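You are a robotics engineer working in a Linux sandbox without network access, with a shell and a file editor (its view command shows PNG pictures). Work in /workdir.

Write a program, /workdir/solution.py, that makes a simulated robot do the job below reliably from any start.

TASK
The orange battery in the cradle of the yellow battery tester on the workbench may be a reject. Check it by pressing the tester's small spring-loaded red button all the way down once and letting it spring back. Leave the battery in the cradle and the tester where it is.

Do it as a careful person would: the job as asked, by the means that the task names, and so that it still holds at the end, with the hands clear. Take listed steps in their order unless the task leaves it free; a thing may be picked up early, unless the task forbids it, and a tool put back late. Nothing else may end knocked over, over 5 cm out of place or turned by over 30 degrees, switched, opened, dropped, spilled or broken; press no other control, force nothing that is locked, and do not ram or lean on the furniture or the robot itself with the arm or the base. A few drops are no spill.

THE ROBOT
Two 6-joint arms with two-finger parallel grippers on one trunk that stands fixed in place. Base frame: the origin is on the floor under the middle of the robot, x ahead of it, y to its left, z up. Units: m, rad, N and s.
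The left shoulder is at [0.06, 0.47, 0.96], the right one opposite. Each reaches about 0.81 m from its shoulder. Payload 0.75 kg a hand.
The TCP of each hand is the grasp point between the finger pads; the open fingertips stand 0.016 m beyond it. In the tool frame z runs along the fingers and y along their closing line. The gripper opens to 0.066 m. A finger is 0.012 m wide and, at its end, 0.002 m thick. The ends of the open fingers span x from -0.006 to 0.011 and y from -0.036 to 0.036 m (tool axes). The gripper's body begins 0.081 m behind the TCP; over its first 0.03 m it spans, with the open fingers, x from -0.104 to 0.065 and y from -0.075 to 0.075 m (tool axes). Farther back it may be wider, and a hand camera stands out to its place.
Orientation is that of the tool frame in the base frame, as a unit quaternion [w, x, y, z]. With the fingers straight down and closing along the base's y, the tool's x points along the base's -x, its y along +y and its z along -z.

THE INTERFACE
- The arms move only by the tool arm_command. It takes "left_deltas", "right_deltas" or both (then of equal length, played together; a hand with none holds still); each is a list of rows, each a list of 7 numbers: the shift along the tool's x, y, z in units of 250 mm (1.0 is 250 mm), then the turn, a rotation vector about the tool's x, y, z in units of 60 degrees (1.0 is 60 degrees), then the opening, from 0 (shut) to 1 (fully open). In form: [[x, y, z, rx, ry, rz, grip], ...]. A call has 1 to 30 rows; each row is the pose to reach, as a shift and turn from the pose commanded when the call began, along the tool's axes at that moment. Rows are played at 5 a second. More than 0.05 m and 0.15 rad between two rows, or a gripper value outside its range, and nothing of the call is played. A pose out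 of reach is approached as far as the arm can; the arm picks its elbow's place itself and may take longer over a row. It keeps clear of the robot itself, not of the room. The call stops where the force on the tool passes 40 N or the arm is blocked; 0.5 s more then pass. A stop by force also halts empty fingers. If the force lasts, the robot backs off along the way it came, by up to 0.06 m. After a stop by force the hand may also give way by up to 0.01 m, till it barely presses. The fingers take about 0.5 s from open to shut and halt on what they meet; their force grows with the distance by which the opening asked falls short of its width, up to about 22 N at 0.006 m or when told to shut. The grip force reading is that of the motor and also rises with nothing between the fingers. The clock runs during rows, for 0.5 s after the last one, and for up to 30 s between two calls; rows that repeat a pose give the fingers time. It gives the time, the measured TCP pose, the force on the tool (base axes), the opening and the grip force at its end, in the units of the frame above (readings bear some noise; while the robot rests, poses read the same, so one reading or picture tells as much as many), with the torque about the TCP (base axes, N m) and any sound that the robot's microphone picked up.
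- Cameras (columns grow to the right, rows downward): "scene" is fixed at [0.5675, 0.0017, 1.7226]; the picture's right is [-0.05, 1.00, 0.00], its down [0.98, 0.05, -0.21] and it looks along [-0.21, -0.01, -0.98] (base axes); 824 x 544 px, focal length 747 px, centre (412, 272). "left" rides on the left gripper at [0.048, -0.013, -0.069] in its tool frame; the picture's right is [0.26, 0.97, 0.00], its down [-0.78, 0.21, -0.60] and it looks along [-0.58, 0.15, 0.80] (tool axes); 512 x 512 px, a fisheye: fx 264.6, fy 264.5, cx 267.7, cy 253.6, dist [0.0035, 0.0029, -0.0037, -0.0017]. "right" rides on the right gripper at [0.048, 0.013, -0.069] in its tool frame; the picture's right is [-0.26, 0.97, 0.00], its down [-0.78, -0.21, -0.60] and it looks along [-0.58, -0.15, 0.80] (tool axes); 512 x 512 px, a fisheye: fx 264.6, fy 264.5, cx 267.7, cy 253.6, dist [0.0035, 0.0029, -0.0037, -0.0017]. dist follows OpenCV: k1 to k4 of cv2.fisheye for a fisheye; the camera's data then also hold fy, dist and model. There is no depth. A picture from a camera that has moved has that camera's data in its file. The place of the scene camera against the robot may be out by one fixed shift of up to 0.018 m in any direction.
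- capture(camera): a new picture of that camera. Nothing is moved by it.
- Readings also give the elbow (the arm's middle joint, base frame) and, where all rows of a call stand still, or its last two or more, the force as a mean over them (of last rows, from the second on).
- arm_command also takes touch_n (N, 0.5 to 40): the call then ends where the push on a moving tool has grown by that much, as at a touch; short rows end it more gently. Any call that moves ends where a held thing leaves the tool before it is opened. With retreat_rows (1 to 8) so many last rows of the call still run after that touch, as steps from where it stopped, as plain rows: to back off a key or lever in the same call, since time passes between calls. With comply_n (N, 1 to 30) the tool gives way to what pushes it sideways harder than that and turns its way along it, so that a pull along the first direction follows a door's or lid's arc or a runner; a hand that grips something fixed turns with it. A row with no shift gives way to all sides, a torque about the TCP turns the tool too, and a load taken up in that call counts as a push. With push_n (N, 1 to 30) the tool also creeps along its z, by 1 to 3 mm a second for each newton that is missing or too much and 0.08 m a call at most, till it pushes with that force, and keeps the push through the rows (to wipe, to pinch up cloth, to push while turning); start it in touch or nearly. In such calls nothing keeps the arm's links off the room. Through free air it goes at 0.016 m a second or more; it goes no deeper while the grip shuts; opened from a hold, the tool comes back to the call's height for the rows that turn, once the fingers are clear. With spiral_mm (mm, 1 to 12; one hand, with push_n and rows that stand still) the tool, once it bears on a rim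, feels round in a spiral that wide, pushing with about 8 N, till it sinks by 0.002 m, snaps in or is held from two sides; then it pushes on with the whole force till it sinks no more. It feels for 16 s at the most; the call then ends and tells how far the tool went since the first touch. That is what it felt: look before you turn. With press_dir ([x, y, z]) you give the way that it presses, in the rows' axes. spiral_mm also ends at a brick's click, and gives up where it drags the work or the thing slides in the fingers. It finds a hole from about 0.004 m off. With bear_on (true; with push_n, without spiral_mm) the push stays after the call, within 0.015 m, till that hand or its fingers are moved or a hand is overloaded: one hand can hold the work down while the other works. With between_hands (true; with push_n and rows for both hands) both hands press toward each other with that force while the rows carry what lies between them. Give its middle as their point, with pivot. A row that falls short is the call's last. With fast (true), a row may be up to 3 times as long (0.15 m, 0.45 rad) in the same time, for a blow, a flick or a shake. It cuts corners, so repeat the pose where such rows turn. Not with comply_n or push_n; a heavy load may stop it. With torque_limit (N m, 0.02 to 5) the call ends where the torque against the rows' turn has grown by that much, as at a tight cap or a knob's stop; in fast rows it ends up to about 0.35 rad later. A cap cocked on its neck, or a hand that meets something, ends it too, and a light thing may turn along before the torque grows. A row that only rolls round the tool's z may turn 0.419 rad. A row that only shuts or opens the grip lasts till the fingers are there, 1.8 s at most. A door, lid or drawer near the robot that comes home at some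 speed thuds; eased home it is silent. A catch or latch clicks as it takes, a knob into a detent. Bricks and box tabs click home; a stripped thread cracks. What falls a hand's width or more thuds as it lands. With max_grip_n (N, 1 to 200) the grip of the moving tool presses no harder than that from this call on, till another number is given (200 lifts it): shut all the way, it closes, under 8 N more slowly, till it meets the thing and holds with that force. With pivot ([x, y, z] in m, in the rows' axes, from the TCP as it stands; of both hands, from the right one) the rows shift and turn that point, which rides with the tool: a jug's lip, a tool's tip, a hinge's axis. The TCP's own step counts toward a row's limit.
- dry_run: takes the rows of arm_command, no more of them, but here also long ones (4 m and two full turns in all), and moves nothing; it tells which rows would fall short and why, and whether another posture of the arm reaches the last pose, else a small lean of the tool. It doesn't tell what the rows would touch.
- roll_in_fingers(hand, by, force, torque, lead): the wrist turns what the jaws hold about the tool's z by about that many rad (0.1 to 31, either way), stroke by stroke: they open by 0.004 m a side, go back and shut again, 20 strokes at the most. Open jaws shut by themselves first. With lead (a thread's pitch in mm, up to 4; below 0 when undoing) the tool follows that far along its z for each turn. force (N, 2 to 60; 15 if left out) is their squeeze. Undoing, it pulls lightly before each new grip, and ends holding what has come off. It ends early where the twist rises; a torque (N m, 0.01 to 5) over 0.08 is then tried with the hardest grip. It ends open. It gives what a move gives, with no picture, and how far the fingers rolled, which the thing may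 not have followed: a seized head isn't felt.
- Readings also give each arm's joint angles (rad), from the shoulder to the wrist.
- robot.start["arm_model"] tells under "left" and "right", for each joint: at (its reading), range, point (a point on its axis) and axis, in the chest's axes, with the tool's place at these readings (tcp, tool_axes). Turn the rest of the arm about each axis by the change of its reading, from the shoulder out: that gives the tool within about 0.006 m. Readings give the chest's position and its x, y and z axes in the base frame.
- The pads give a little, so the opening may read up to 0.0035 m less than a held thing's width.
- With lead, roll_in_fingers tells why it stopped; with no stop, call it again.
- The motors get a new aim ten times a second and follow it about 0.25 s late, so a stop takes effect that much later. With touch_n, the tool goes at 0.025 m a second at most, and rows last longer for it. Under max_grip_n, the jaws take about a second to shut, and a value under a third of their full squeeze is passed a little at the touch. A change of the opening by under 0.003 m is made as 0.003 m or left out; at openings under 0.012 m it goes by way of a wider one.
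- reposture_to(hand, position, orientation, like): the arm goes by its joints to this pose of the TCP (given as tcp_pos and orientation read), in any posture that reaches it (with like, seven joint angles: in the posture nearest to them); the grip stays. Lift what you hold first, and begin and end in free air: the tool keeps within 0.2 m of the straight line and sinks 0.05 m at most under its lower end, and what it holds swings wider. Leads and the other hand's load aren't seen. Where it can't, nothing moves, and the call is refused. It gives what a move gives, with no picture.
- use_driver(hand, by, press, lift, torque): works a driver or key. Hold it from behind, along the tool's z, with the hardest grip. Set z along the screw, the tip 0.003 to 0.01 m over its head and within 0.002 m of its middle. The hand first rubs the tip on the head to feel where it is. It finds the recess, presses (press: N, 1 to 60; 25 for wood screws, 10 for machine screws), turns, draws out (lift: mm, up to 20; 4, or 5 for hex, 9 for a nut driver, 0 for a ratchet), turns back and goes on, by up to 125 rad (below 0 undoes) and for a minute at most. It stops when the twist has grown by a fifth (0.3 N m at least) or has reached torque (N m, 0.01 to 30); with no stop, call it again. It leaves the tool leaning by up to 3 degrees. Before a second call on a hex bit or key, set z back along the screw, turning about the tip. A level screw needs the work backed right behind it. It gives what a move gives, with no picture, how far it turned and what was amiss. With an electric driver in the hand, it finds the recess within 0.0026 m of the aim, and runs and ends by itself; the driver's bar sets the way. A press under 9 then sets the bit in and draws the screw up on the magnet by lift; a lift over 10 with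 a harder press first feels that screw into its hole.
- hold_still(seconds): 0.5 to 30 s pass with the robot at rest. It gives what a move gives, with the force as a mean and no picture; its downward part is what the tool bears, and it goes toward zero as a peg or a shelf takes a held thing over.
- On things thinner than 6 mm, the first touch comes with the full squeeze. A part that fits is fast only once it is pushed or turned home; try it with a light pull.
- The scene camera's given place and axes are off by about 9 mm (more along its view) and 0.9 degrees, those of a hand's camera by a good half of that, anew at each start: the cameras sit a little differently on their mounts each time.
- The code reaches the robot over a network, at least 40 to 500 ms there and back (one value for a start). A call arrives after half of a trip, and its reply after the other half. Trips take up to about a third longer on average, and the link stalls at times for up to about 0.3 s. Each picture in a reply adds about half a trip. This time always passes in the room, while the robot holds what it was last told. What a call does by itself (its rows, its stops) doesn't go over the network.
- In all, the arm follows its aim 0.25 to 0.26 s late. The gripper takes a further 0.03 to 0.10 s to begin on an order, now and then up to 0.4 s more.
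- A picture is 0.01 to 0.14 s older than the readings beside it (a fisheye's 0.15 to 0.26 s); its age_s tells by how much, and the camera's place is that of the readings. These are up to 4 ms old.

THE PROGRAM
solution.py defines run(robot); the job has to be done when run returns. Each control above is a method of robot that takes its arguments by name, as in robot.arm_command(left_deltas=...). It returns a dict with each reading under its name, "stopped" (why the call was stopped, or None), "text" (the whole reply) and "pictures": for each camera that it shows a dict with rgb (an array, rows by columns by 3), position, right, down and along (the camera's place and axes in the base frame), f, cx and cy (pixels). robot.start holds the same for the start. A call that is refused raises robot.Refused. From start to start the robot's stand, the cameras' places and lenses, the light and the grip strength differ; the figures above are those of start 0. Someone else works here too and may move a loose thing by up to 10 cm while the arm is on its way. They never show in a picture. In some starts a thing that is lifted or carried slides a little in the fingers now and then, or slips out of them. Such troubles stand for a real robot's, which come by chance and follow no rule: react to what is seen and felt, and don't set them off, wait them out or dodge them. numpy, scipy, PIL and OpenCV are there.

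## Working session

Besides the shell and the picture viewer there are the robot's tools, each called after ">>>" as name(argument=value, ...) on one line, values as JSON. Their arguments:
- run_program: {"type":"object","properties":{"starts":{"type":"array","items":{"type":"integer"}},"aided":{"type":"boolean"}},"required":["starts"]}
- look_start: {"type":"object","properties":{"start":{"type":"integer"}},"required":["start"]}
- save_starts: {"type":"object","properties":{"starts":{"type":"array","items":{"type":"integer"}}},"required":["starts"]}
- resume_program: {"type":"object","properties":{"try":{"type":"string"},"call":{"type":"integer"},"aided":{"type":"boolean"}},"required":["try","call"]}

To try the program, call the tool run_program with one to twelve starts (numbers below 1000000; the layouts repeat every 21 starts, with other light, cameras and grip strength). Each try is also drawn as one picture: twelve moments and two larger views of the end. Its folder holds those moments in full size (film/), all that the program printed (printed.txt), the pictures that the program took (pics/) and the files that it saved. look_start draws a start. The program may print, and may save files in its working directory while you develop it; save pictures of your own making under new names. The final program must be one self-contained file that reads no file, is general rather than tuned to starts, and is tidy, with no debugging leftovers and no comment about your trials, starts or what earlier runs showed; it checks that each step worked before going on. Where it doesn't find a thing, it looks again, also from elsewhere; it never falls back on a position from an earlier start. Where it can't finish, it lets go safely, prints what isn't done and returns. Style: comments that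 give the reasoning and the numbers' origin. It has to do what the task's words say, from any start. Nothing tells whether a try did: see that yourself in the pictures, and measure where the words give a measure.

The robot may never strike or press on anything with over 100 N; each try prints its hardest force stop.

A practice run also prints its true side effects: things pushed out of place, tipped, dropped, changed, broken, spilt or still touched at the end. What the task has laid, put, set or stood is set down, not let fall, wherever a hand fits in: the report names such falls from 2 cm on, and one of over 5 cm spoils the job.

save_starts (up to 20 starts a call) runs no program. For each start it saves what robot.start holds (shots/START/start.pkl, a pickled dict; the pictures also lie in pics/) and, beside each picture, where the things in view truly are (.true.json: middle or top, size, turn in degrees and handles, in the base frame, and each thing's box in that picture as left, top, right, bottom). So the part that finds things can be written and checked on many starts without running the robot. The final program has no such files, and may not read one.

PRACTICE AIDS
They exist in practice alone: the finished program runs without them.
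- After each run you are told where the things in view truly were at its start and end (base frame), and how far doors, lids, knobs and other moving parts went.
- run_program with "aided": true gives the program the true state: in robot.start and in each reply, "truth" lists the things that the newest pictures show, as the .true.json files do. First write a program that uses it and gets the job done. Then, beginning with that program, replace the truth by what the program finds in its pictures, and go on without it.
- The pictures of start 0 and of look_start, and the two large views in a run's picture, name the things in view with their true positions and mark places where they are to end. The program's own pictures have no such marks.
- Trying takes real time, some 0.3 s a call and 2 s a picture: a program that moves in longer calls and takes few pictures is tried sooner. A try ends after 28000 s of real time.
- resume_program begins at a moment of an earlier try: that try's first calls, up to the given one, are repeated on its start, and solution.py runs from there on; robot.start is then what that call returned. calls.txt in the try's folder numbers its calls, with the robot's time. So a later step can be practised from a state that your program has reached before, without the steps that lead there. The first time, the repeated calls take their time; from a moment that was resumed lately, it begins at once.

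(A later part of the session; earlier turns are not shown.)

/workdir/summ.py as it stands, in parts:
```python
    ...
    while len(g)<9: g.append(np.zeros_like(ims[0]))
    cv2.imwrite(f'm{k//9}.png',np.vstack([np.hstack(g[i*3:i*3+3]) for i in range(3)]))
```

View /workdir/a.png

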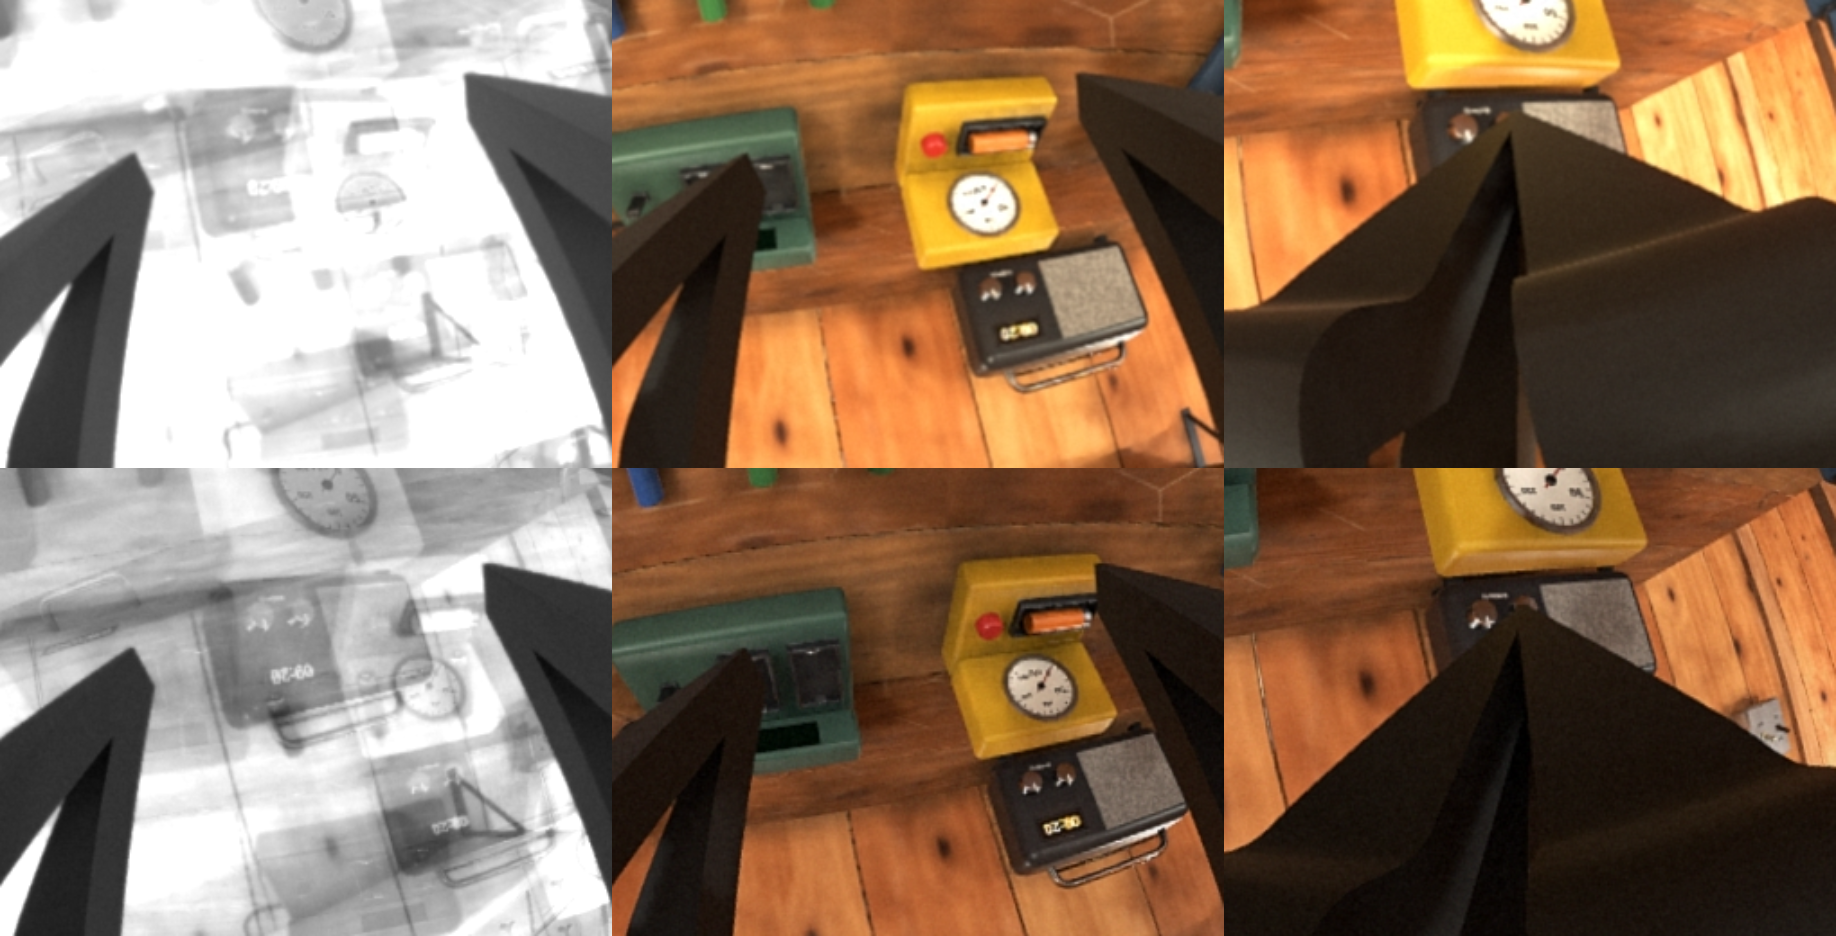

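```bash
cd /workdir && cat > fing1.py <<'E'
import pickle,numpy as np,cv2,glob
from scipy.spatial.transform import Rotation as Rot
from scipy.optimize import least_squares,minimize
from scipy.ndimage import map_coordinates,gaussian_filter
np.set_printoptions(precision=4,suppress=True,linewidth=200)
def quat(q): return Rot.from_quat([q[1],q[2],q[3],q[0]]).as_matrix()
def proj(p,c):
    r=np.hypot(c[...,0],c[...,1]);th=np.arctan2(r,c[...,2]);k=p['dist']
    td=th*(1+k[0]*th**2+k[1]*th**4+k[2]*th**6+k[3]*th**8)
    return np.stack([p['cx']+p['f']*td*c[...,0]/r,p['cy']+p['fy']*td*c[...,1]/r],-1)
def mount(d,h):
    p=d['pictures'][h];R=quat(d[h+'_orientation']);t=np.array(d[h+'_tcp_pos'])
    return R.T@(p['position']-t),np.array([p['right'],p['down'],p['along']])@R
def feat(rgb): rgb=rgb.astype(np.float32);return rgb[...,0]-0.5*rgb[...,2]
def outline(P,half,n=14,segs=(0,1,2)):
    out=[];
    for sg in (-1,1):
        Q=(P+[0,half,0])*[1,sg,1]
        for i in segs:
            t=np.linspace(.12,.88,n//2 if i==1 else n)[:,None]
            X=Q[i]+t*(Q[i+1]-Q[i]);D=(Q[i+1]-Q[i])*0.01*sg
            out.append(np.stack([X,X+D],1))
    return np.vstack(out)
def pts(p,c,A,O):
    uv=proj(p,(O-c[...,None,None,:])@A.T);t=uv[...,1,:]-uv[...,0,:];t/=np.linalg.norm(t,axis=-1,keepdims=True)
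    return uv[...,0,:],np.stack([-t[...,1],t[...,0]],-1)
def samp(F,uv): return map_coordinates(F,[uv[...,1],uv[...,0]],order=1,mode='nearest')
if __name__=='__main__':
    d=pickle.load(open('shots/1/start.pkl','rb'));p=d['pictures']['right'];c0,A=mount(d,'right')
    px=np.array([[[100,272],[175.6,225.6],[185,245.6],[165.6,384]],[[440,192],[358.9,180.6],[360,204.4],[433,362]]])
    def res(v):
        P=v[:12].reshape(4,3);c=c0+v[12:]
        r=[]
        for k,sg in enumerate((-1,1)):
            Q=(P+[0,0.033,0])*[1,sg,1];uv=proj(p,(Q-c)@A.T)
            r+=list(uv[1]-px[k,1])+list(uv[2]-px[k,2])
            for a,b in ((1,0),(2,3)):
                L=proj(p,(Q[a]+np.linspace(0,2,400)[:,None]*(Q[b]-Q[a])-c)@A.T)
                j=np.argmin(np.linalg.norm(L-px[k,b],axis=1));j=min(j,398);t=L[j+1]-L[j];t/=np.linalg.norm(t)
                e=px[k,b]-L[j];r.append(t[0]*e[1]-t[1]*e[0])
        r+=list((P[1]-[0.011,0.001,0.016])*1e4)+[(P[0,2]+0.004)*1e4,(P[3,2]+0.014)*1e4]
        return r
    s=least_squares(res,np.r_[0.016,0.012,-0.004,0.011,0.001,0.016,0.001,0,0.016,-0.005,0,-0.014,0,0,0],x_scale=0.001)
    P=s.x[:12].reshape(4,3);print(P,s.x[12:],np.round(s.fun,1))
    data=[]
    for s in range(40):
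        d=pickle.load(open(f'shots/{s}/start.pkl','rb'))
        for h in ('right','left'):
            F=feat(d['pictures'][h]['rgb']);sh=None
            g=glob.glob(f'runs/004_start{s}/log.pkl')
            if g and h=='right':
                Pc={t:r['pictures']['right'] for t,_,_,r in pickle.load(open(g[0],'rb')) if 'right' in r.get('pictures',{})}
                F=np.mean([feat(Pc[k]['rgb']) for k in ('start','mid','look')],0)
                sh=np.mean([feat(Pc[k]['rgb']) for k in ('shut','app0.05','app0.03','app0.018')],0)
            c0,A=mount(d,h);data.append(dict(s=s,h=h,F=F,sh=sh,c0=c0,A=A,p=d['pictures'][h],half=d[h+'_opening']/2))
    g=np.arange(-0.014,0.0141,0.001)
    for D in data:
        G=np.stack(np.meshgrid(g,g,g[::2]),-1).reshape(-1,3)@D['A']
        F=np.log(gaussian_filter(D['F'],1.0).clip(0)+10);O=outline(P,0.033,8)
        uv,n=pts(D['p'],D['c0']+G,D['A'],O)
        sc=np.clip(samp(F,uv+2.5*n)-samp(F,uv-2.5*n),-0.5,0.5).mean(-1)
        D['d']=G[np.argmax(sc)];D['sc']=sc.max();D['neg']=sc.min()
    print([round(float(D['sc']),2) for D in data]);print([round(float(D['neg']),2) for D in data][:10])
    pickle.dump((P,data),open('fing.pkl','wb'))
E
time python3 fing1.py
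```

```text
[[ 0.0138  0.0165 -0.004 ]
 [ 0.011   0.001   0.016 ]
 [ 0.003  -0.0001  0.0136]
 [-0.01    0.0043 -0.014 ]] [ 0.001  -0.0007  0.0019] [-0.2 -0.7 -0.2 -0.9 -0.   0.   0.1  0.7  0.2  0.8  0.  -0.   0.   0.  -0.   0.   0. ]
[0.5, 0.4, 0.5, 0.43, 0.44, 0.35, 0.5, 0.35, 0.48, 0.3, 0.5, 0.4, 0.5, 0.4, 0.5, 0.45, 0.5, 0.4, 0.5, 0.33, 0.5, 0.38, 0.5, 0.31, 0.5, 0.39, 0.49, 0.41, 0.5, 0.47, 0.48, 0.45, 0.45, 0.34, 0.49, 0.4, 0.47, 0.4, 0.48, 0.38, 0.42, 0.44, 0.5, 0.38, 0.49, 0.45, 0.42, 0.35, 0.5, 0.42, 0.49, 0.36, 0.44, 0.4, 0.5, 0.36, 0.5, 0.42, 0.49, 0.35, 0.5, 0.33, 0.5, 0.35, 0.46, 0.34, 0.5, 0.36, 0.5, 0.42, 0.46, 0.47, 0.5, 0.39, 0.49, 0.42, 0.5, 0.39, 0.44, 0.41]
[-0.1, -0.11, -0.08, -0.09, -0.08, -0.09, -0.11, -0.08, -0.1, -0.11]
real	0m12.905s
user	0m12.085s
sys	0m0.699s
```

```bash
cd /workdir && cat > fing2.py <<'E'
from fing1 import *
P,data=pickle.load(open('fing.pkl','rb'))
def edges(F,uv,n,w=3.5):
    s=np.arange(-w,w+.01,0.25);X=uv[:,None]+s[None,:,None]*n[:,None]
    G=samp(F,X+0.75*n[:,None])-samp(F,X-0.75*n[:,None])
    k=G.argmax(1);ok=(k>0)&(k<len(s)-1)&(G.max(1)>6);k=k.clip(1,len(s)-2);i=np.arange(len(k))
    a,b,c=G[i,k-1],G[i,k],G[i,k+1];off=s[k]+0.25*0.5*(a-c)/np.minimum(a-2*b+c,-1e-6)
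    return uv+off[:,None]*n,ok
def rotA(D,w): return Rot.from_rotvec(w).as_matrix()@D['A']
for D in data: D['w']=np.zeros(3); D['Fs']=gaussian_filter(D['F'],0.8)
def Pof(v): return np.array([[v[0],v[1],-0.004],v[2:5],v[5:8],[v[8],v[9],-0.014]])
v=np.r_[P[0,:2],P[1],P[2],P[3,:2]]
use=[D for D in data if D['sc']>0.38]
for it in range(5):
    P=Pof(v)
    for D in use:
        uv,n=pts(D['p'],D['c0']+D['d'],rotA(D,D['w']),outline(P,0.033));D['E'],D['ok']=edges(D['Fs'],uv,n)
    def r1(D,P,d,w):
        uv,n=pts(D['p'],D['c0']+d,rotA(D,w),outline(P,0.033));return np.r_[((D['E']-uv)*n).sum(1)*D['ok']/0.3]
    from scipy.sparse import lil_matrix
    m=len(use[0]['ok'])+6
    def res(x):
        P=Pof(x[:10]);r=[]
        for i,D in enumerate(use):
            u=x[10+6*i:16+6*i];r+=[r1(D,P,u[:3],u[3:]),u[:3]/0.004,u[3:]/0.006]
        return np.concatenate(r)
    S=lil_matrix((m*len(use),10+6*len(use)));S[:,:10]=1
    for i in range(len(use)): S[m*i:m*i+m,10+6*i:16+6*i]=1
    x0=np.r_[v,np.concatenate([np.r_[D['d'],D['w']] for D in use])]
    s=least_squares(res,x0,jac_sparsity=S,x_scale='jac',loss='soft_l1',max_nfev=25,tr_options=dict(atol=1e-10,btol=1e-10))
    v=s.x[:10];U=s.x[10:].reshape(-1,6)
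    for D,u in zip(use,U): D['d']=u[:3];D['w']=u[3:]
    print(Pof(v),'med res px',np.median(np.abs(s.fun))*0.3,'mean',U.mean(0),'sd',U.std(0))
print('cam-frame sd',np.array([D['A']@D['d'] for D in use]).std(0),np.abs([D['A']@D['d'] for D in use]).max(0))
pickle.dump((Pof(v),data),open('fing2.pkl','wb'))
P=Pof(v);ims=[]
for D in data:
    if D['sh'] is None: continue
    for F,half in ((D['F'],0.033),(D['sh'],0.0)):
        im=cv2.cvtColor(np.clip(F*2,0,255).astype(np.uint8),cv2.COLOR_GRAY2BGR);im=cv2.resize(im,None,fx=4,fy=4,interpolation=cv2.INTER_CUBIC)
        uv,n=pts(D['p'],D['c0']+D['d'],rotA(D,D['w']),outline(P,half))
        for u in uv: cv2.circle(im,tuple(((u+.5)*4).astype(int)),2,(0,0,255),-1)
        if half==0:
            a=(proj(D['p'],rotA(D,D['w'])@(P[1]*[1,0,1]-D['c0']-D['d']))*4+2).astype(int);cv2.circle(im,tuple(a),3,(0,255,0),-1)
            ims.append(im[a[1]-80:a[1]+160,a[0]-180:a[0]+180])
cv2.imwrite('a.png',np.vstack([np.hstack(ims[:5]),np.hstack(ims[5:])]))
E
time python3 fing2.py
```

```text
[[ 0.0146  0.0088 -0.004 ]
 [ 0.0104  0.0004  0.0166]
 [ 0.0004 -0.0001  0.0155]
 [-0.0099  0.0027 -0.014 ]] med res px 0.08893310924566662 mean [ 0.0008  0.0002  0.0003 -0.     -0.0006 -0.0008] sd [0.0035 0.003  0.0052 0.006  0.0051 0.0065]
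[[ 0.0153  0.0044 -0.004 ]
 [ 0.0122 -0.0018  0.0111]
 [ 0.0029 -0.0022  0.0101]
 [-0.0054 -0.     -0.014 ]] med res px 0.0938049794722693 mean [ 0.0001 -0.0001  0.0004  0.0001 -0.001  -0.001 ] sd [0.0033 0.003  0.0049 0.0062 0.0056 0.0068]
[[ 0.0161  0.0017 -0.004 ]
 [ 0.0136 -0.003   0.0078]
 [ 0.0047 -0.0035  0.0069]
 [-0.0024 -0.0016 -0.014 ]] med res px 0.09687015888661778 mean [ 0.0001 -0.0002  0.0002 -0.0006 -0.0004 -0.0008] sd [0.0032 0.0031 0.0047 0.007  0.0055 0.0069]
[[ 0.0166 -0.0001 -0.004 ]
 [ 0.0145 -0.0039  0.0055]
 [ 0.0059 -0.0043  0.0046]
 [-0.0004 -0.0026 -0.014 ]] med res px 0.09813853882463967 mean [ 0.0001 -0.0003  0.0001 -0.0005 -0.0008 -0.0008] sd [0.0031 0.0032 0.0046 0.0073 0.0059 0.0068]
[[ 0.0169 -0.0012 -0.004 ]
 [ 0.0152 -0.0045  0.0038]
 [ 0.0068 -0.0049  0.003 ]
 [ 0.0011 -0.0034 -0.014 ]] med res px 0.09877752172044157 mean [ 0.0001 -0.0004  0.     -0.0007 -0.0008 -0.0006] sd [0.003  0.0033 0.0045 0.0067 0.0063 0.0067]
cam-frame sd [0.0032 0.0028 0.0047] [0.0084 0.0107 0.0127]
real	0m14.449s
user	0m14.005s
sys	0m0.706s
```

View /workdir/a.png

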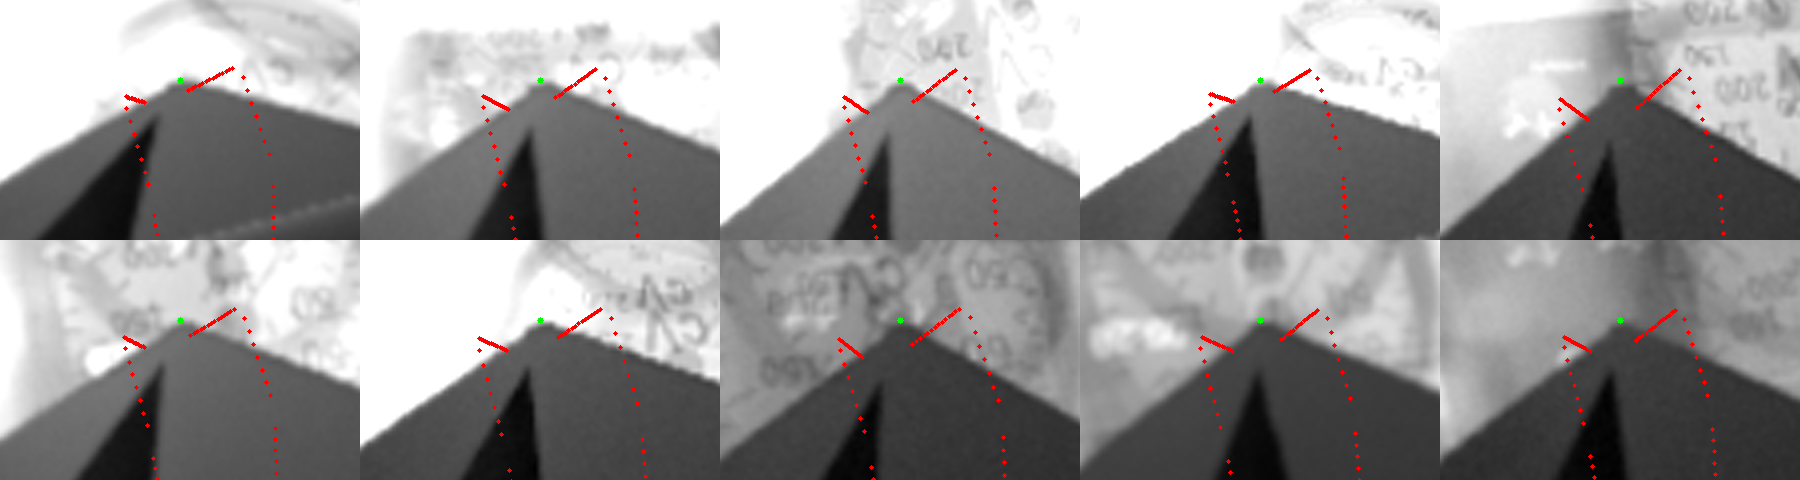

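```bash
cd /workdir && python3 - <<'E'
s=open('fing2.py').read()
s=s.replace("def Pof(v): return np.array([[v[0],v[1],-0.004],v[2:5],v[5:8],[v[8],v[9],-0.014]])","def Pof(v): return np.array([[v[0],v[1],-0.004],[v[2],0.0005,v[4]],v[5:8],[v[8],v[9],-0.014]])")
s=s.replace("range(5)","range(3)")
open('fing2.py','w').write(s)
E
python3 fing2.py
```

```text
[[ 0.0141  0.0091 -0.004 ]
 [ 0.0096  0.0005  0.0173]
 [-0.0003  0.      0.0162]
 [-0.0108  0.0029 -0.014 ]] med res px 0.08798684890299302 mean [ 0.0002  0.0002  0.0006 -0.0002 -0.0007 -0.0009] sd [0.0035 0.003  0.0052 0.0064 0.0055 0.0067]
[[ 0.0138  0.009  -0.004 ]
 [ 0.0095  0.0005  0.0166]
 [-0.0005  0.0001  0.0156]
 [-0.0106  0.0028 -0.014 ]] med res px 0.09610946131151622 mean [ 0.0001  0.0002 -0.0001  0.0001 -0.0009 -0.001 ] sd [0.0035 0.003  0.0052 0.0061 0.0055 0.0068]
[[ 0.0138  0.0089 -0.004 ]
 [ 0.0095  0.0005  0.0165]
 [-0.0004  0.0001  0.0155]
 [-0.0106  0.0028 -0.014 ]] med res px 0.0961324641972932 mean [ 0.0001  0.0002 -0.0001  0.     -0.0008 -0.001 ] sd [0.0035 0.003  0.0053 0.0065 0.0055 0.0068]
cam-frame sd [0.0029 0.0031 0.0056] [0.0074 0.0109 0.0151]
```

View /workdir/a.png

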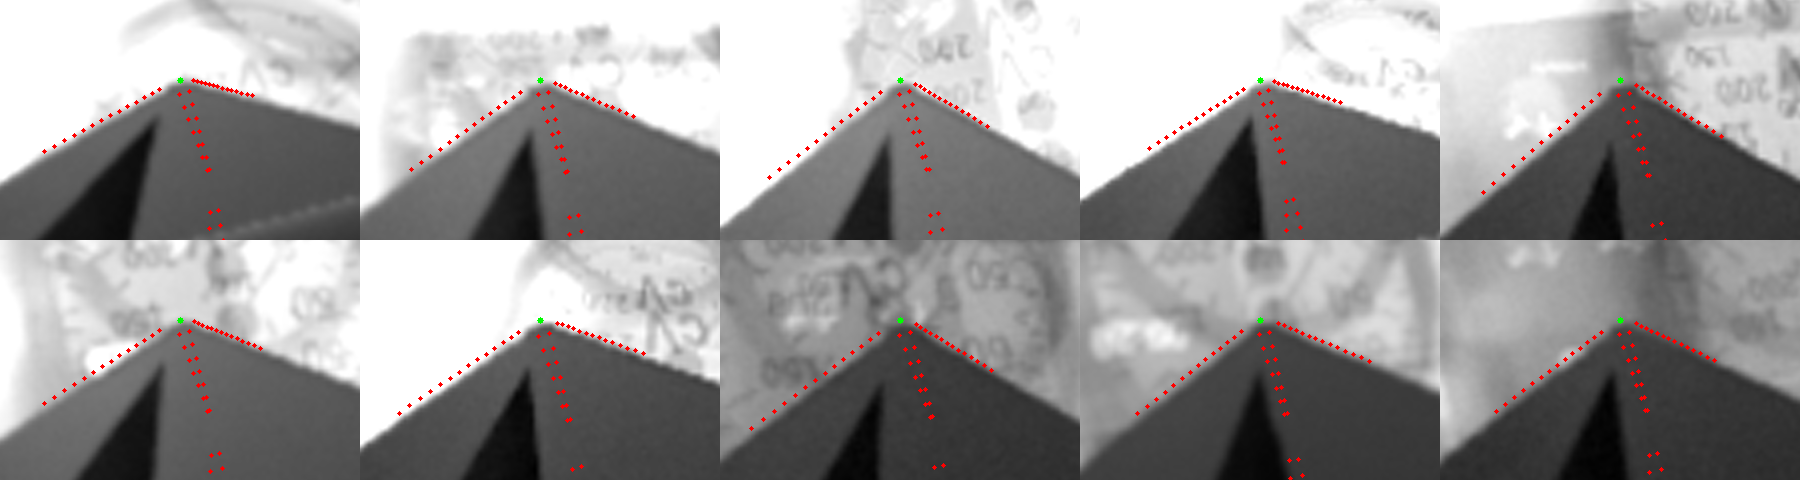

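```bash
cd /workdir && cat > col.py <<'E'
import pickle,json,numpy as np,cv2
np.set_printoptions(precision=0,suppress=True,linewidth=200)
rows=[]
for s in range(40):
    d=pickle.load(open(f'shots/{s}/start.pkl','rb'))
    t=json.load(open(f'shots/{s}/pics/000_scene.true.json'))['things']
    b=[x for x in t if x['name']=='battery test button'][0]
    p=d['pictures']['scene'];rgb=p['rgb'].astype(np.float32)
    hsv=cv2.cvtColor(cv2.GaussianBlur(rgb,(0,0),1)/255,cv2.COLOR_RGB2HSV)
    def pr(X):
        v=np.array(X)-p['position'];return np.array([v@p['right'],v@p['down']])/(v@p['along'])*p['f']+[p['cx'],p['cy']]
    c=np.array([(b['box'][0]+b['box'][2])/2,(b['box'][1]+b['box'][3])/2]);B=np.array(b['handles'][0]);o=c-pr(B)
    def at(dx):
        u=(pr(B+dx)+o).round().astype(int);h=hsv[min(u[1],543),u[0]].copy();h[0]=(h[0]+180)%360-180;return h*[1,100,255]
    rows.append(np.r_[at([0,0,0]),at([-0.002,0.045,0.003]),at([-0.02,0,-0.01]),at([-0.08,0,-0.038]),o])
r=np.array(rows);print('button hsv | battery | yellow | wood | px offset');print(r.min(0));print(np.median(r,0));print(r.max(0))
E
python3 col.py
python3 - <<'E'
import cv2,numpy as np,glob
ims=[]
for s in (0,6,8,10,14,9):
    g=sorted(glob.glob(f'/workdir/runs/004_start{s}/pics/*_right.png'))
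    im=cv2.imread(g[12])[40:260,150:400]
    hsv=cv2.cvtColor(cv2.GaussianBlur(im.astype(np.float32),(0,0),1)/255,cv2.COLOR_BGR2HSV)
    h=(hsv[...,0]+180)%360-180
    v=cv2.applyColorMap(np.clip((h+15)*255/70,0,255).astype(np.uint8),cv2.COLORMAP_JET)
    v[(hsv[...,1]<0.45)|(hsv[...,2]<0.12)]=0
    ims.append(np.vstack([im,v]))
cv2.imwrite('/workdir/a.png',cv2.resize(np.hstack(ims),None,fx=1.25,fy=1.25))
E
```

```text
button hsv | battery | yellow | wood | px offset
[  2.  79. 150.  21.  71. 150.  30.  73. 161.  19.  57.  86. -27. -25.]
[  3.  82. 201.  23.  83. 231.  39.  79. 214.  23.  64. 125.  -1.   1.]
[  5.  88. 252.  29.  87. 254.  42.  86. 255.  24.  76. 186.  19.  22.]
```

View /workdir/a.png

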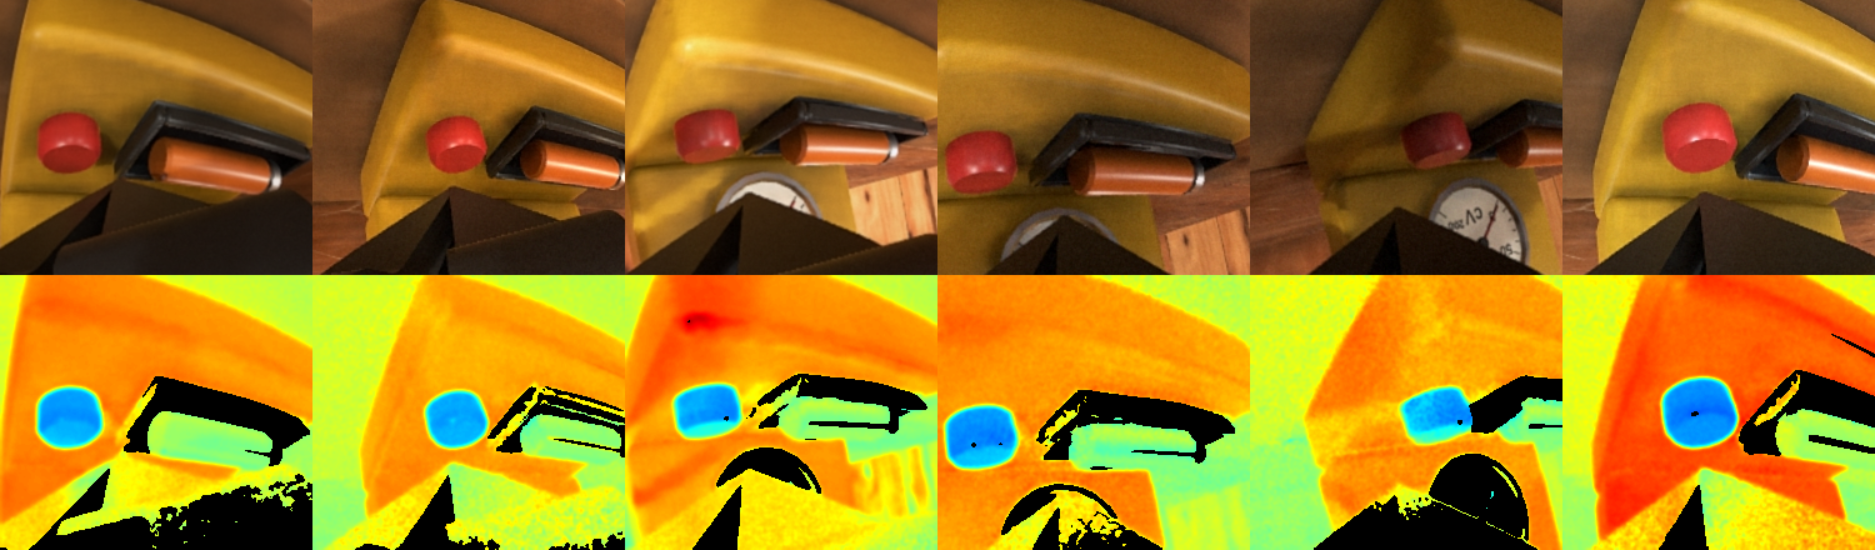

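```bash
cd /workdir && cat > vis.py <<'E'
import cv2
import numpy as np
from scipy.ndimage import map_coordinates
from scipy.optimize import least_squares, minimize
from scipy.spatial.transform import Rotation

UP = np.array([0.0, 0.0, 1.0])
BUTTON_RADIUS = 0.008
BUTTON_BEVEL = 0.001
BUTTON_HEIGHT = 0.010
FINGER = np.array([[0.0138, 0.0089, -0.0040],
                   [0.0095, 0.0005, 0.0165],
                   [-0.0004, 0.0001, 0.0155],
                   [-0.0106, 0.0028, -0.0140]])
TIP = FINGER[1] * [1, 0, 1]

def unit(v):
    return v / np.linalg.norm(v, axis=-1, keepdims=True)

def rotation_of(q):
    return Rotation.from_quat([q[1], q[2], q[3], q[0]]).as_matrix()

def sample(image, pixels):
    return map_coordinates(image, [pixels[..., 1], pixels[..., 0]], order=1, mode="nearest")

class View:
    def __init__(self, picture):
        self.rgb = picture["rgb"].astype(np.float32)
        self.position = np.array(picture["position"], float)
        self.axes = np.array([picture["right"], picture["down"], picture["along"]], float)
        self.focal = np.array([picture["f"], picture.get("fy", picture["f"])])
        self.centre = np.array([picture["cx"], picture["cy"]])
        self.angles = np.linspace(0.0, 1.4, 281)
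        if picture.get("model") == "fisheye":
            self.radii = self.angles * np.polyval([*picture["dist"][::-1], 1.0], self.angles ** 2)
        else:
            self.radii = np.tan(self.angles)

    def pixels(self, local):
        off_axis = np.maximum(np.linalg.norm(local[..., :2], axis=-1), 1e-9)
        radius = np.interp(np.arctan2(off_axis, local[..., 2]), self.angles, self.radii)
        return self.centre + self.focal * local[..., :2] * (radius / off_axis)[..., None]

    def project(self, points):
        return self.pixels((points - self.position) @ self.axes.T)

    def rays(self, pixels):
        flat = (pixels - self.centre) / self.focal
        radius = np.maximum(np.linalg.norm(flat, axis=-1, keepdims=True), 1e-9)
        angle = np.interp(radius, self.radii, self.angles)
        return np.concatenate([flat / radius * np.sin(angle), np.cos(angle)], axis=-1) @ self.axes

def colour_masks(view):
    hue, saturation, value = cv2.split(cv2.cvtColor(cv2.GaussianBlur(view.rgb, (0, 0), 1.0) / 255, cv2.COLOR_RGB2HSV))
    hue = (hue + 180) % 360 - 180
    red = (hue > -20) & (hue < 11) & (saturation > 0.4) & (value > 0.08)
    yellow = (hue > 26) & (hue < 62) & (saturation > 0.5) & (value > 0.08)
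    return red, yellow

def disc(radius):
    return cv2.getStructuringElement(cv2.MORPH_ELLIPSE, (2 * radius + 1, 2 * radius + 1))

def red_patch(view):
    red, yellow = colour_masks(view)
    red = cv2.morphologyEx(red.astype(np.uint8), cv2.MORPH_OPEN, disc(2))
    count, labels, stats, _ = cv2.connectedComponentsWithStats(red)
    best, best_share = None, 0.4
    for label in range(1, count):
        area = stats[label, cv2.CC_STAT_AREA]
        if not 30 <= area <= 5000:
            continue
        patch = (labels == label).astype(np.uint8)
        ring = cv2.dilate(patch, disc(3 + int(0.15 * np.sqrt(area)))) > cv2.dilate(patch, disc(2))
        share = yellow[ring].mean()
        if share > best_share:
            best, best_share = (patch, np.median(view.rgb[ring & yellow], axis=0)), share
    return best

def patch_edge(view, patch, deck):
    r, g, b = cv2.split(cv2.GaussianBlur(view.rgb, (0, 0), 0.7))
    redness = (r - g) - (deck[0] - deck[1]) / (deck[1] - deck[2]) * (g - b)
    hull = cv2.convexHull(cv2.findNonZero(patch))[:, 0].astype(float)
    middle = cv2.findNonZero(patch)[:, 0].mean(axis=0)
    turn = np.linspace(0, 2 * np.pi, 72, endpoint=False)
    spokes = np.c_[np.cos(turn), np.sin(turn)]
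    normals, offsets = sides_of(hull - middle)
    reach = (offsets / np.maximum(spokes @ normals.T, 1e-6)).min(axis=1)
    steps = reach[:, None] + np.arange(-3.0, 4.01, 0.1)
    along = lambda shift: sample(redness, middle + (steps + shift)[..., None] * spokes[:, None])
    drop = along(-0.8) - along(0.8)
    weight = np.maximum(drop - 0.7 * drop.max(axis=1, keepdims=True), 0) + 1e-9
    return middle + ((weight * steps).sum(axis=1) / weight.sum(axis=1))[:, None] * spokes

def sides_of(polygon):
    edges = unit(np.roll(polygon, -1, axis=0) - polygon)
    normals = np.c_[edges[:, 1], -edges[:, 0]]
    normals *= np.sign(((polygon - polygon.mean(axis=0)) * normals).sum(axis=1))[:, None]
    return normals, (normals * polygon).sum(axis=1)

def outside_by(pixels, corners):
    order = cv2.convexHull(corners.astype(np.float32), returnPoints=False)[:, 0]
    normals, offsets = sides_of(corners[order])
    return (pixels @ normals.T - offsets).max(axis=1)

def button_corners(top, height):
    turn = np.linspace(0, 2 * np.pi, 40, endpoint=False)
    circle = np.c_[np.cos(turn), np.sin(turn), 0 * turn]
    return top + np.vstack([circle * (BUTTON_RADIUS - BUTTON_BEVEL),
                            circle * BUTTON_RADIUS - BUTTON_BEVEL * UP,
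                            circle * BUTTON_RADIUS - height * UP])

def find_button(view, hidden=None, free=True):
    found = red_patch(view)
    if found is None:
        return None
    edge = patch_edge(view, *found)
    rays = view.rays(edge)
    ray = unit(rays.mean(axis=0))
    width = np.ptp(rays @ unit(np.cross(ray, UP + [1e-3, 0, 0])))
    guess = view.position + ray * 2 * BUTTON_RADIUS / width + 0.004 * UP
    if hidden is not None:
        edge = edge[outside_by(edge, hidden) > 2.5]
    def misfit(p):
        return np.r_[outside_by(edge, view.project(button_corners(p[:3], p[3]))), (p[3] - BUTTON_HEIGHT) * (100 if free else 1e4)]
    fit = least_squares(misfit, [*guess, BUTTON_HEIGHT], x_scale=0.001, diff_step=None, loss="soft_l1", f_scale=0.4)
    return fit.x[:3], fit.x[3], np.median(np.abs(fit.fun)), edge

def finger_outline(opening):
    points, onward = [], []
    for side in (-1, 1):
        corners = (FINGER + [0, opening / 2, 0]) * [1, side, 1]
        for a, b, count in zip(corners, corners[1:], (10, 6, 10)):
            points += list(a + np.linspace(0.12, 0.88, count)[:, None] * (b - a))
            onward += [0.01 * side * (b - a)] * count
    return np.array(points), np.array(onward)

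def locate_fingers(views, axes, origin, opening):
    """axes: tool->camera; origin: TCP in camera"""
    view = views[0]
    warmth = np.mean([v.rgb[..., 0] - 0.5 * v.rgb[..., 2] for v in views], axis=0)
    warmth = cv2.GaussianBlur(warmth, (0, 0), 1.0).clip(0) + 10
    points, onward = (p @ axes.T for p in finger_outline(opening))
    def sides(origins, gap):
        at = view.pixels(points + origins[..., None, :])
        way = unit(view.pixels(points + onward + origins[..., None, :]) - at)
        outward = gap * way[..., ::-1] * [-1, 1]
        return sample(warmth, at + outward), sample(warmth, at - outward)
    across, deep = np.arange(-0.013, 0.0131, 0.001), np.arange(-0.022, 0.0221, 0.002)
    grid = origin + np.stack(np.meshgrid(across, across, deep), axis=-1).reshape(-1, 3)
    outer, inner = sides(grid, 3.0)
    rough = grid[np.log(outer / inner).clip(-0.5, 0.5).mean(axis=1).argmax()]
    outer, inner = sides(rough, 4.0)
    step = np.maximum(outer - inner, 15)
    def blur(o):
        outer, inner = sides(o, 1.2)
        return -((outer - inner) / step).mean()
    best = minimize(blur, rough, method="Nelder-Mead", options=dict(initial_simplex=rough + 0.001 * np.vstack([np.zeros(3), np.eye(3)]), xatol=2e-5, fatol=1e-5)).x
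    outer, inner = sides(best, 2.0)
    return best, np.mean(outer > 1.15 * inner)
E
cat > t1.py <<'E'
import pickle,sys,time,vis
from vis import *
np.set_printoptions(precision=1,suppress=True,linewidth=200)
P,data=pickle.load(open('fing2.pkl','rb'))
OUT={}
for s in (0,1,5,6,7,8,9,10,11,14):
    L=pickle.load(open(f'runs/004_start{s}/log.pkl','rb'))
    st=L[0][3];V={t:View(r['pictures']['right']) for t,_,_,r in L if 'right' in r.get('pictures',{})}
    now={t:[x['now'] for x in r['truth'] if x['name']=='battery test button'] for t,_,_,r in L if 'right' in r.get('pictures',{})}
    v=V['start'];axes=v.axes@rotation_of(st['right_orientation']);org=v.axes@(np.array(st['right_tcp_pos'])-v.position)
    t0=time.time();o,q=locate_fingers([V[k] for k in('start','mid','look')],axes,org,0.066)
    D=[D for D in data if D['s']==s and D['h']=='right'][0]
    tip=o+axes@TIP;ref=Rotation.from_rotvec(D['w']).as_matrix()@D['A']@(TIP-D['c0']-D['d'])
    print(s,'shift',(o-org)*1e3,'q',q,'vs 6dof',(tip-ref)*1e3,'%.2fs'%(time.time()-t0))
    sh=np.vstack([FINGER,FINGER*[1,-1,1]])
    hid=v.pixels(o+sh@axes.T)
    prev=None
    for k,w in V.items():
        if k in('start',): continue
        f=find_button(w,hid if k not in('mid','look') else None)
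        if f is None: print('   ',k,None);continue
        tb=w.position+tip@w.axes
        OUT[s,k]=(f,tb,w,now[k])
        if s in (1,5,6) and (not k.startswith('press') or int(k[5:])>3): print('    %-9s'%k,'top',f[0]*1e3,'rel tip',(f[0]-tb)*1e3,'h %.1f res %.2f'%(f[1]*1e3,f[2]),now[k])
pickle.dump(OUT,open('t1.pkl','wb'))
E
time python3 t1.py
```

```text
0 shift [-5.4 -6.8 -1.6] q 1.0 vs 6dof [ 0.1 -0.1  0.1] 0.27s
1 shift [ 0.1  0.5 -3.6] q 1.0 vs 6dof [ 0.  -0.1 -0. ] 0.24s
    mid       top [567.9 -39.8 946.4] rel tip [ 179.4   59.9 -124.3] h 8.4 res 0.09 [-0.0]
    look      top [575.  -42.7 946.6] rel tip [  44.7   31.7 -103.8] h 8.5 res 0.13 [-0.0]
    shut      top [574.6 -42.9 947.1] rel tip [  44.1   30.9 -103.6] h 8.4 res 0.13 [-0.0]
    app0.05   top [578.8 -39.5 941.9] rel tip [  8.9   2.1 -46.6] h 8.7 res 0.13 [-0.0]
    app0.03   top [580.1 -38.5 941.3] rel tip [ -7.  -10.4 -29.1] h 8.6 res 0.12 [-0.0]
    app0.018  top [580.  -38.5 940.2] rel tip [ -7.7 -10.6 -21.7] h 8.6 res 0.14 [-0.0]
    press4    top [580.1 -38.5 938.7] rel tip [ -7.8 -10.4  -7.5] h 8.7 res 0.14 [-0.0]
    press5    top [580.2 -38.8 937.9] rel tip [ -8.4 -10.7  -4.9] h 8.0 res 0.16 [-0.0]
    press6    top [580.1 -38.7 934.5] rel tip [ -8.5 -10.7  -5.6] h 4.7 res 0.33 [-0.0]
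    press7    top [579.9 -38.8 934.2] rel tip [ -8.7 -10.9  -3.8] h 4.6 res 0.34 [-0.0]
    press8    top [579.6 -38.8 934.2] rel tip [ -9.1 -11.1  -1.4] h 4.9 res 0.25 [-0.0]
    press9    top [579.4 -38.9 933. ] rel tip [ -9.3 -11.3  -0.7] h 4.1 res 0.29 [0.0014]
    press10   top [578.5 -39.5 930.4] rel tip [-10.5 -11.8  -0.5] h 1.6 res 0.48 [0.0042]
    press11   top [582.1 -37.2 928.3] rel tip [ -7.4 -10.2  -1.9] h 0.3 res 0.31 [0.005]
    press12   top [581.2 -37.8 928.8] rel tip [ -9.1 -11.3  -1.3] h 0.3 res 0.33 [0.005]
    press13   top [580.8 -38.  929. ] rel tip [-10.2 -12.1  -1. ] h 0.3 res 0.40 [0.005]
    up        top [579.7 -38.7 932. ] rel tip [-1.9 -5.  -0.7] h 3.5 res 0.29 [0.0024]
5 shift [-1.6  2.1 -2.8] q 1.0 vs 6dof [0.1 0.1 0.1] 0.30s
    mid       top [612.4 -26.6 955.2] rel tip [ 197.8   71.8 -116.1] h 9.2 res 0.09 [-0.0]
    look      top [624.  -39.5 956.1] rel tip [ 45.8  34.9 -94.2] h 9.0 res 0.13 [-0.0]
    shut      top [624.1 -40.1 955.7] rel tip [ 43.7  33.9 -96.8] h 8.9 res 0.10 [-0.0]
    app0.05   top [626.7 -37.4 949.9] rel tip [  5.    5.  -38.6] h 9.0 res 0.14 [-0.0]
    app0.03   top [628.4 -36.2 947.8] rel tip [-10.5  -6.8 -21.8] h 9.0 res 0.20 [-0.0]
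    app0.018  top [627.9 -36.1 947.1] rel tip [-11.1  -6.8 -16.1] h 8.9 res 0.17 [-0.0]
    press4    top [627.  -36.3 943.1] rel tip [-11.6  -8.2  -6.8] h 6.0 res 0.25 [-0.0]
    press5    top [627.1 -36.3 943.4] rel tip [-10.8  -7.8  -3. ] h 6.7 res 0.29 [-0.0]
    press6    top [627.  -36.2 943.4] rel tip [-11.4  -8.3  -1.1] h 7.0 res 0.30 [0.0003]
    press7    top [626.7 -36.3 941.7] rel tip [-12.  -9.  -1.] h 5.7 res 0.24 [0.0017]
    press8    top [627.1 -36.1 941.6] rel tip [-12.1  -9.2  -1. ] h 5.8 res 0.36 [0.0018]
    press9    top [627.  -36.3 940.1] rel tip [-12.3  -9.5  -1. ] h 4.5 res 0.34 [0.0033]
    press10   top [627.5 -35.9 936.1] rel tip [-12.1  -9.6  -3.1] h -1.9 res 0.18 [0.005]
    press11   top [627.6 -36.1 936.3] rel tip [-12.4 -10.   -3.1] h -2.0 res 0.22 [0.005]
    press12   top [627.5 -35.9 936.1] rel tip [-12.8 -10.4  -3.1] h -2.1 res 0.29 [0.005]
    up        top [626.7 -36.6 941.6] rel tip [-4.5 -3.8 -0.8] h 5.3 res 0.35 [0.0022]
6 shift [ -0.1 -11.3   7.5] q 1.0 vs 6dof [-0.1  0.1  0.1] 0.27s
    mid       top [578.2 -82.5 941.7] rel tip [ 169.    69.6 -106.9] h 9.3 res 0.10 [-0.0]
    look      top [580.6 -79.9 938.9] rel tip [ 47.3  36.9 -95.7] h 8.8 res 0.12 [-0.0]
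    shut      top [580.8 -79.5 938.8] rel tip [ 46.1  36.4 -97.2] h 8.8 res 0.14 [-0.0]
    app0.05   top [581.  -76.  934.8] rel tip [  4.4   9.4 -40.4] h 8.9 res 0.18 [-0.0]
    app0.03   top [581.7 -74.4 932.9] rel tip [-12.   -1.8 -24.1] h 8.9 res 0.21 [-0.0]
    app0.018  top [581.4 -73.8 932.6] rel tip [-12.2  -3.  -16.9] h 8.9 res 0.17 [-0.0]
    press4    top [580.6 -73.6 931. ] rel tip [-12.4  -3.1  -2.8] h 8.9 res 0.16 [-0.0]
    press5    top [580.6 -73.5 930.6] rel tip [-12.7  -3.3  -1. ] h 8.9 res 0.18 [-0.0]
    press6    top [580.5 -73.4 930.6] rel tip [-12.7  -3.2   1.6] h 8.9 res 0.17 [-0.0]
    press7    top [580.1 -73.5 930.1] rel tip [-13.4  -3.6   4.8] h 8.8 res 0.17 [0.0002]
    press8    top [580.4 -73.2 929. ] rel tip [-13.6  -3.7   4.7] h 8.1 res 0.20 [0.0013]
    press9    top [580.4 -73.  926.7] rel tip [-13.9  -3.8   4.7] h 6.0 res 0.20 [0.0037]
    press10   top [580.7 -72.7 925.2] rel tip [-13.7  -3.7   4.6] h 4.9 res 0.21 [0.005]
    press11   top [581.  -72.3 925. ] rel tip [-13.8  -3.7   4.7] h 4.8 res 0.22 [0.005]
    press12   top [581.9 -71.8 925.2] rel tip [-13.8  -3.7   4.6] h 4.8 res 0.22 [0.005]
    up        top [577.7 -75.2 930.1] rel tip [-6.8  0.8  5.1] h 8.5 res 0.17 [0.0004]
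7 shift [ 1.2  5.6 -8.8] q 1.0 vs 6dof [ 0.3 -0.1  0.2] 0.24s
8 shift [-3.7 -2.7 -3.4] q 1.0 vs 6dof [0.1 0.1 0. ] 0.24s
9 shift [  0.4  -0.7 -11. ] q 1.0 vs 6dof [0.  0.  0.1] 0.24s
10 shift [ -2.9   5.1 -10.1] q 1.0 vs 6dof [ 0.1 -0.1  0. ] 0.25s
11 shift [ 4.5  1.3 -6.1] q 1.0 vs 6dof [-0.  -0.1  0.2] 0.24s
14 shift [ 2.2  0.9 -2.3] q 1.0 vs 6dof [ 0.  -0.1  0.1] 0.24s
real	0m9.498s
user	0m7.598s
sys	0m2.208s
```

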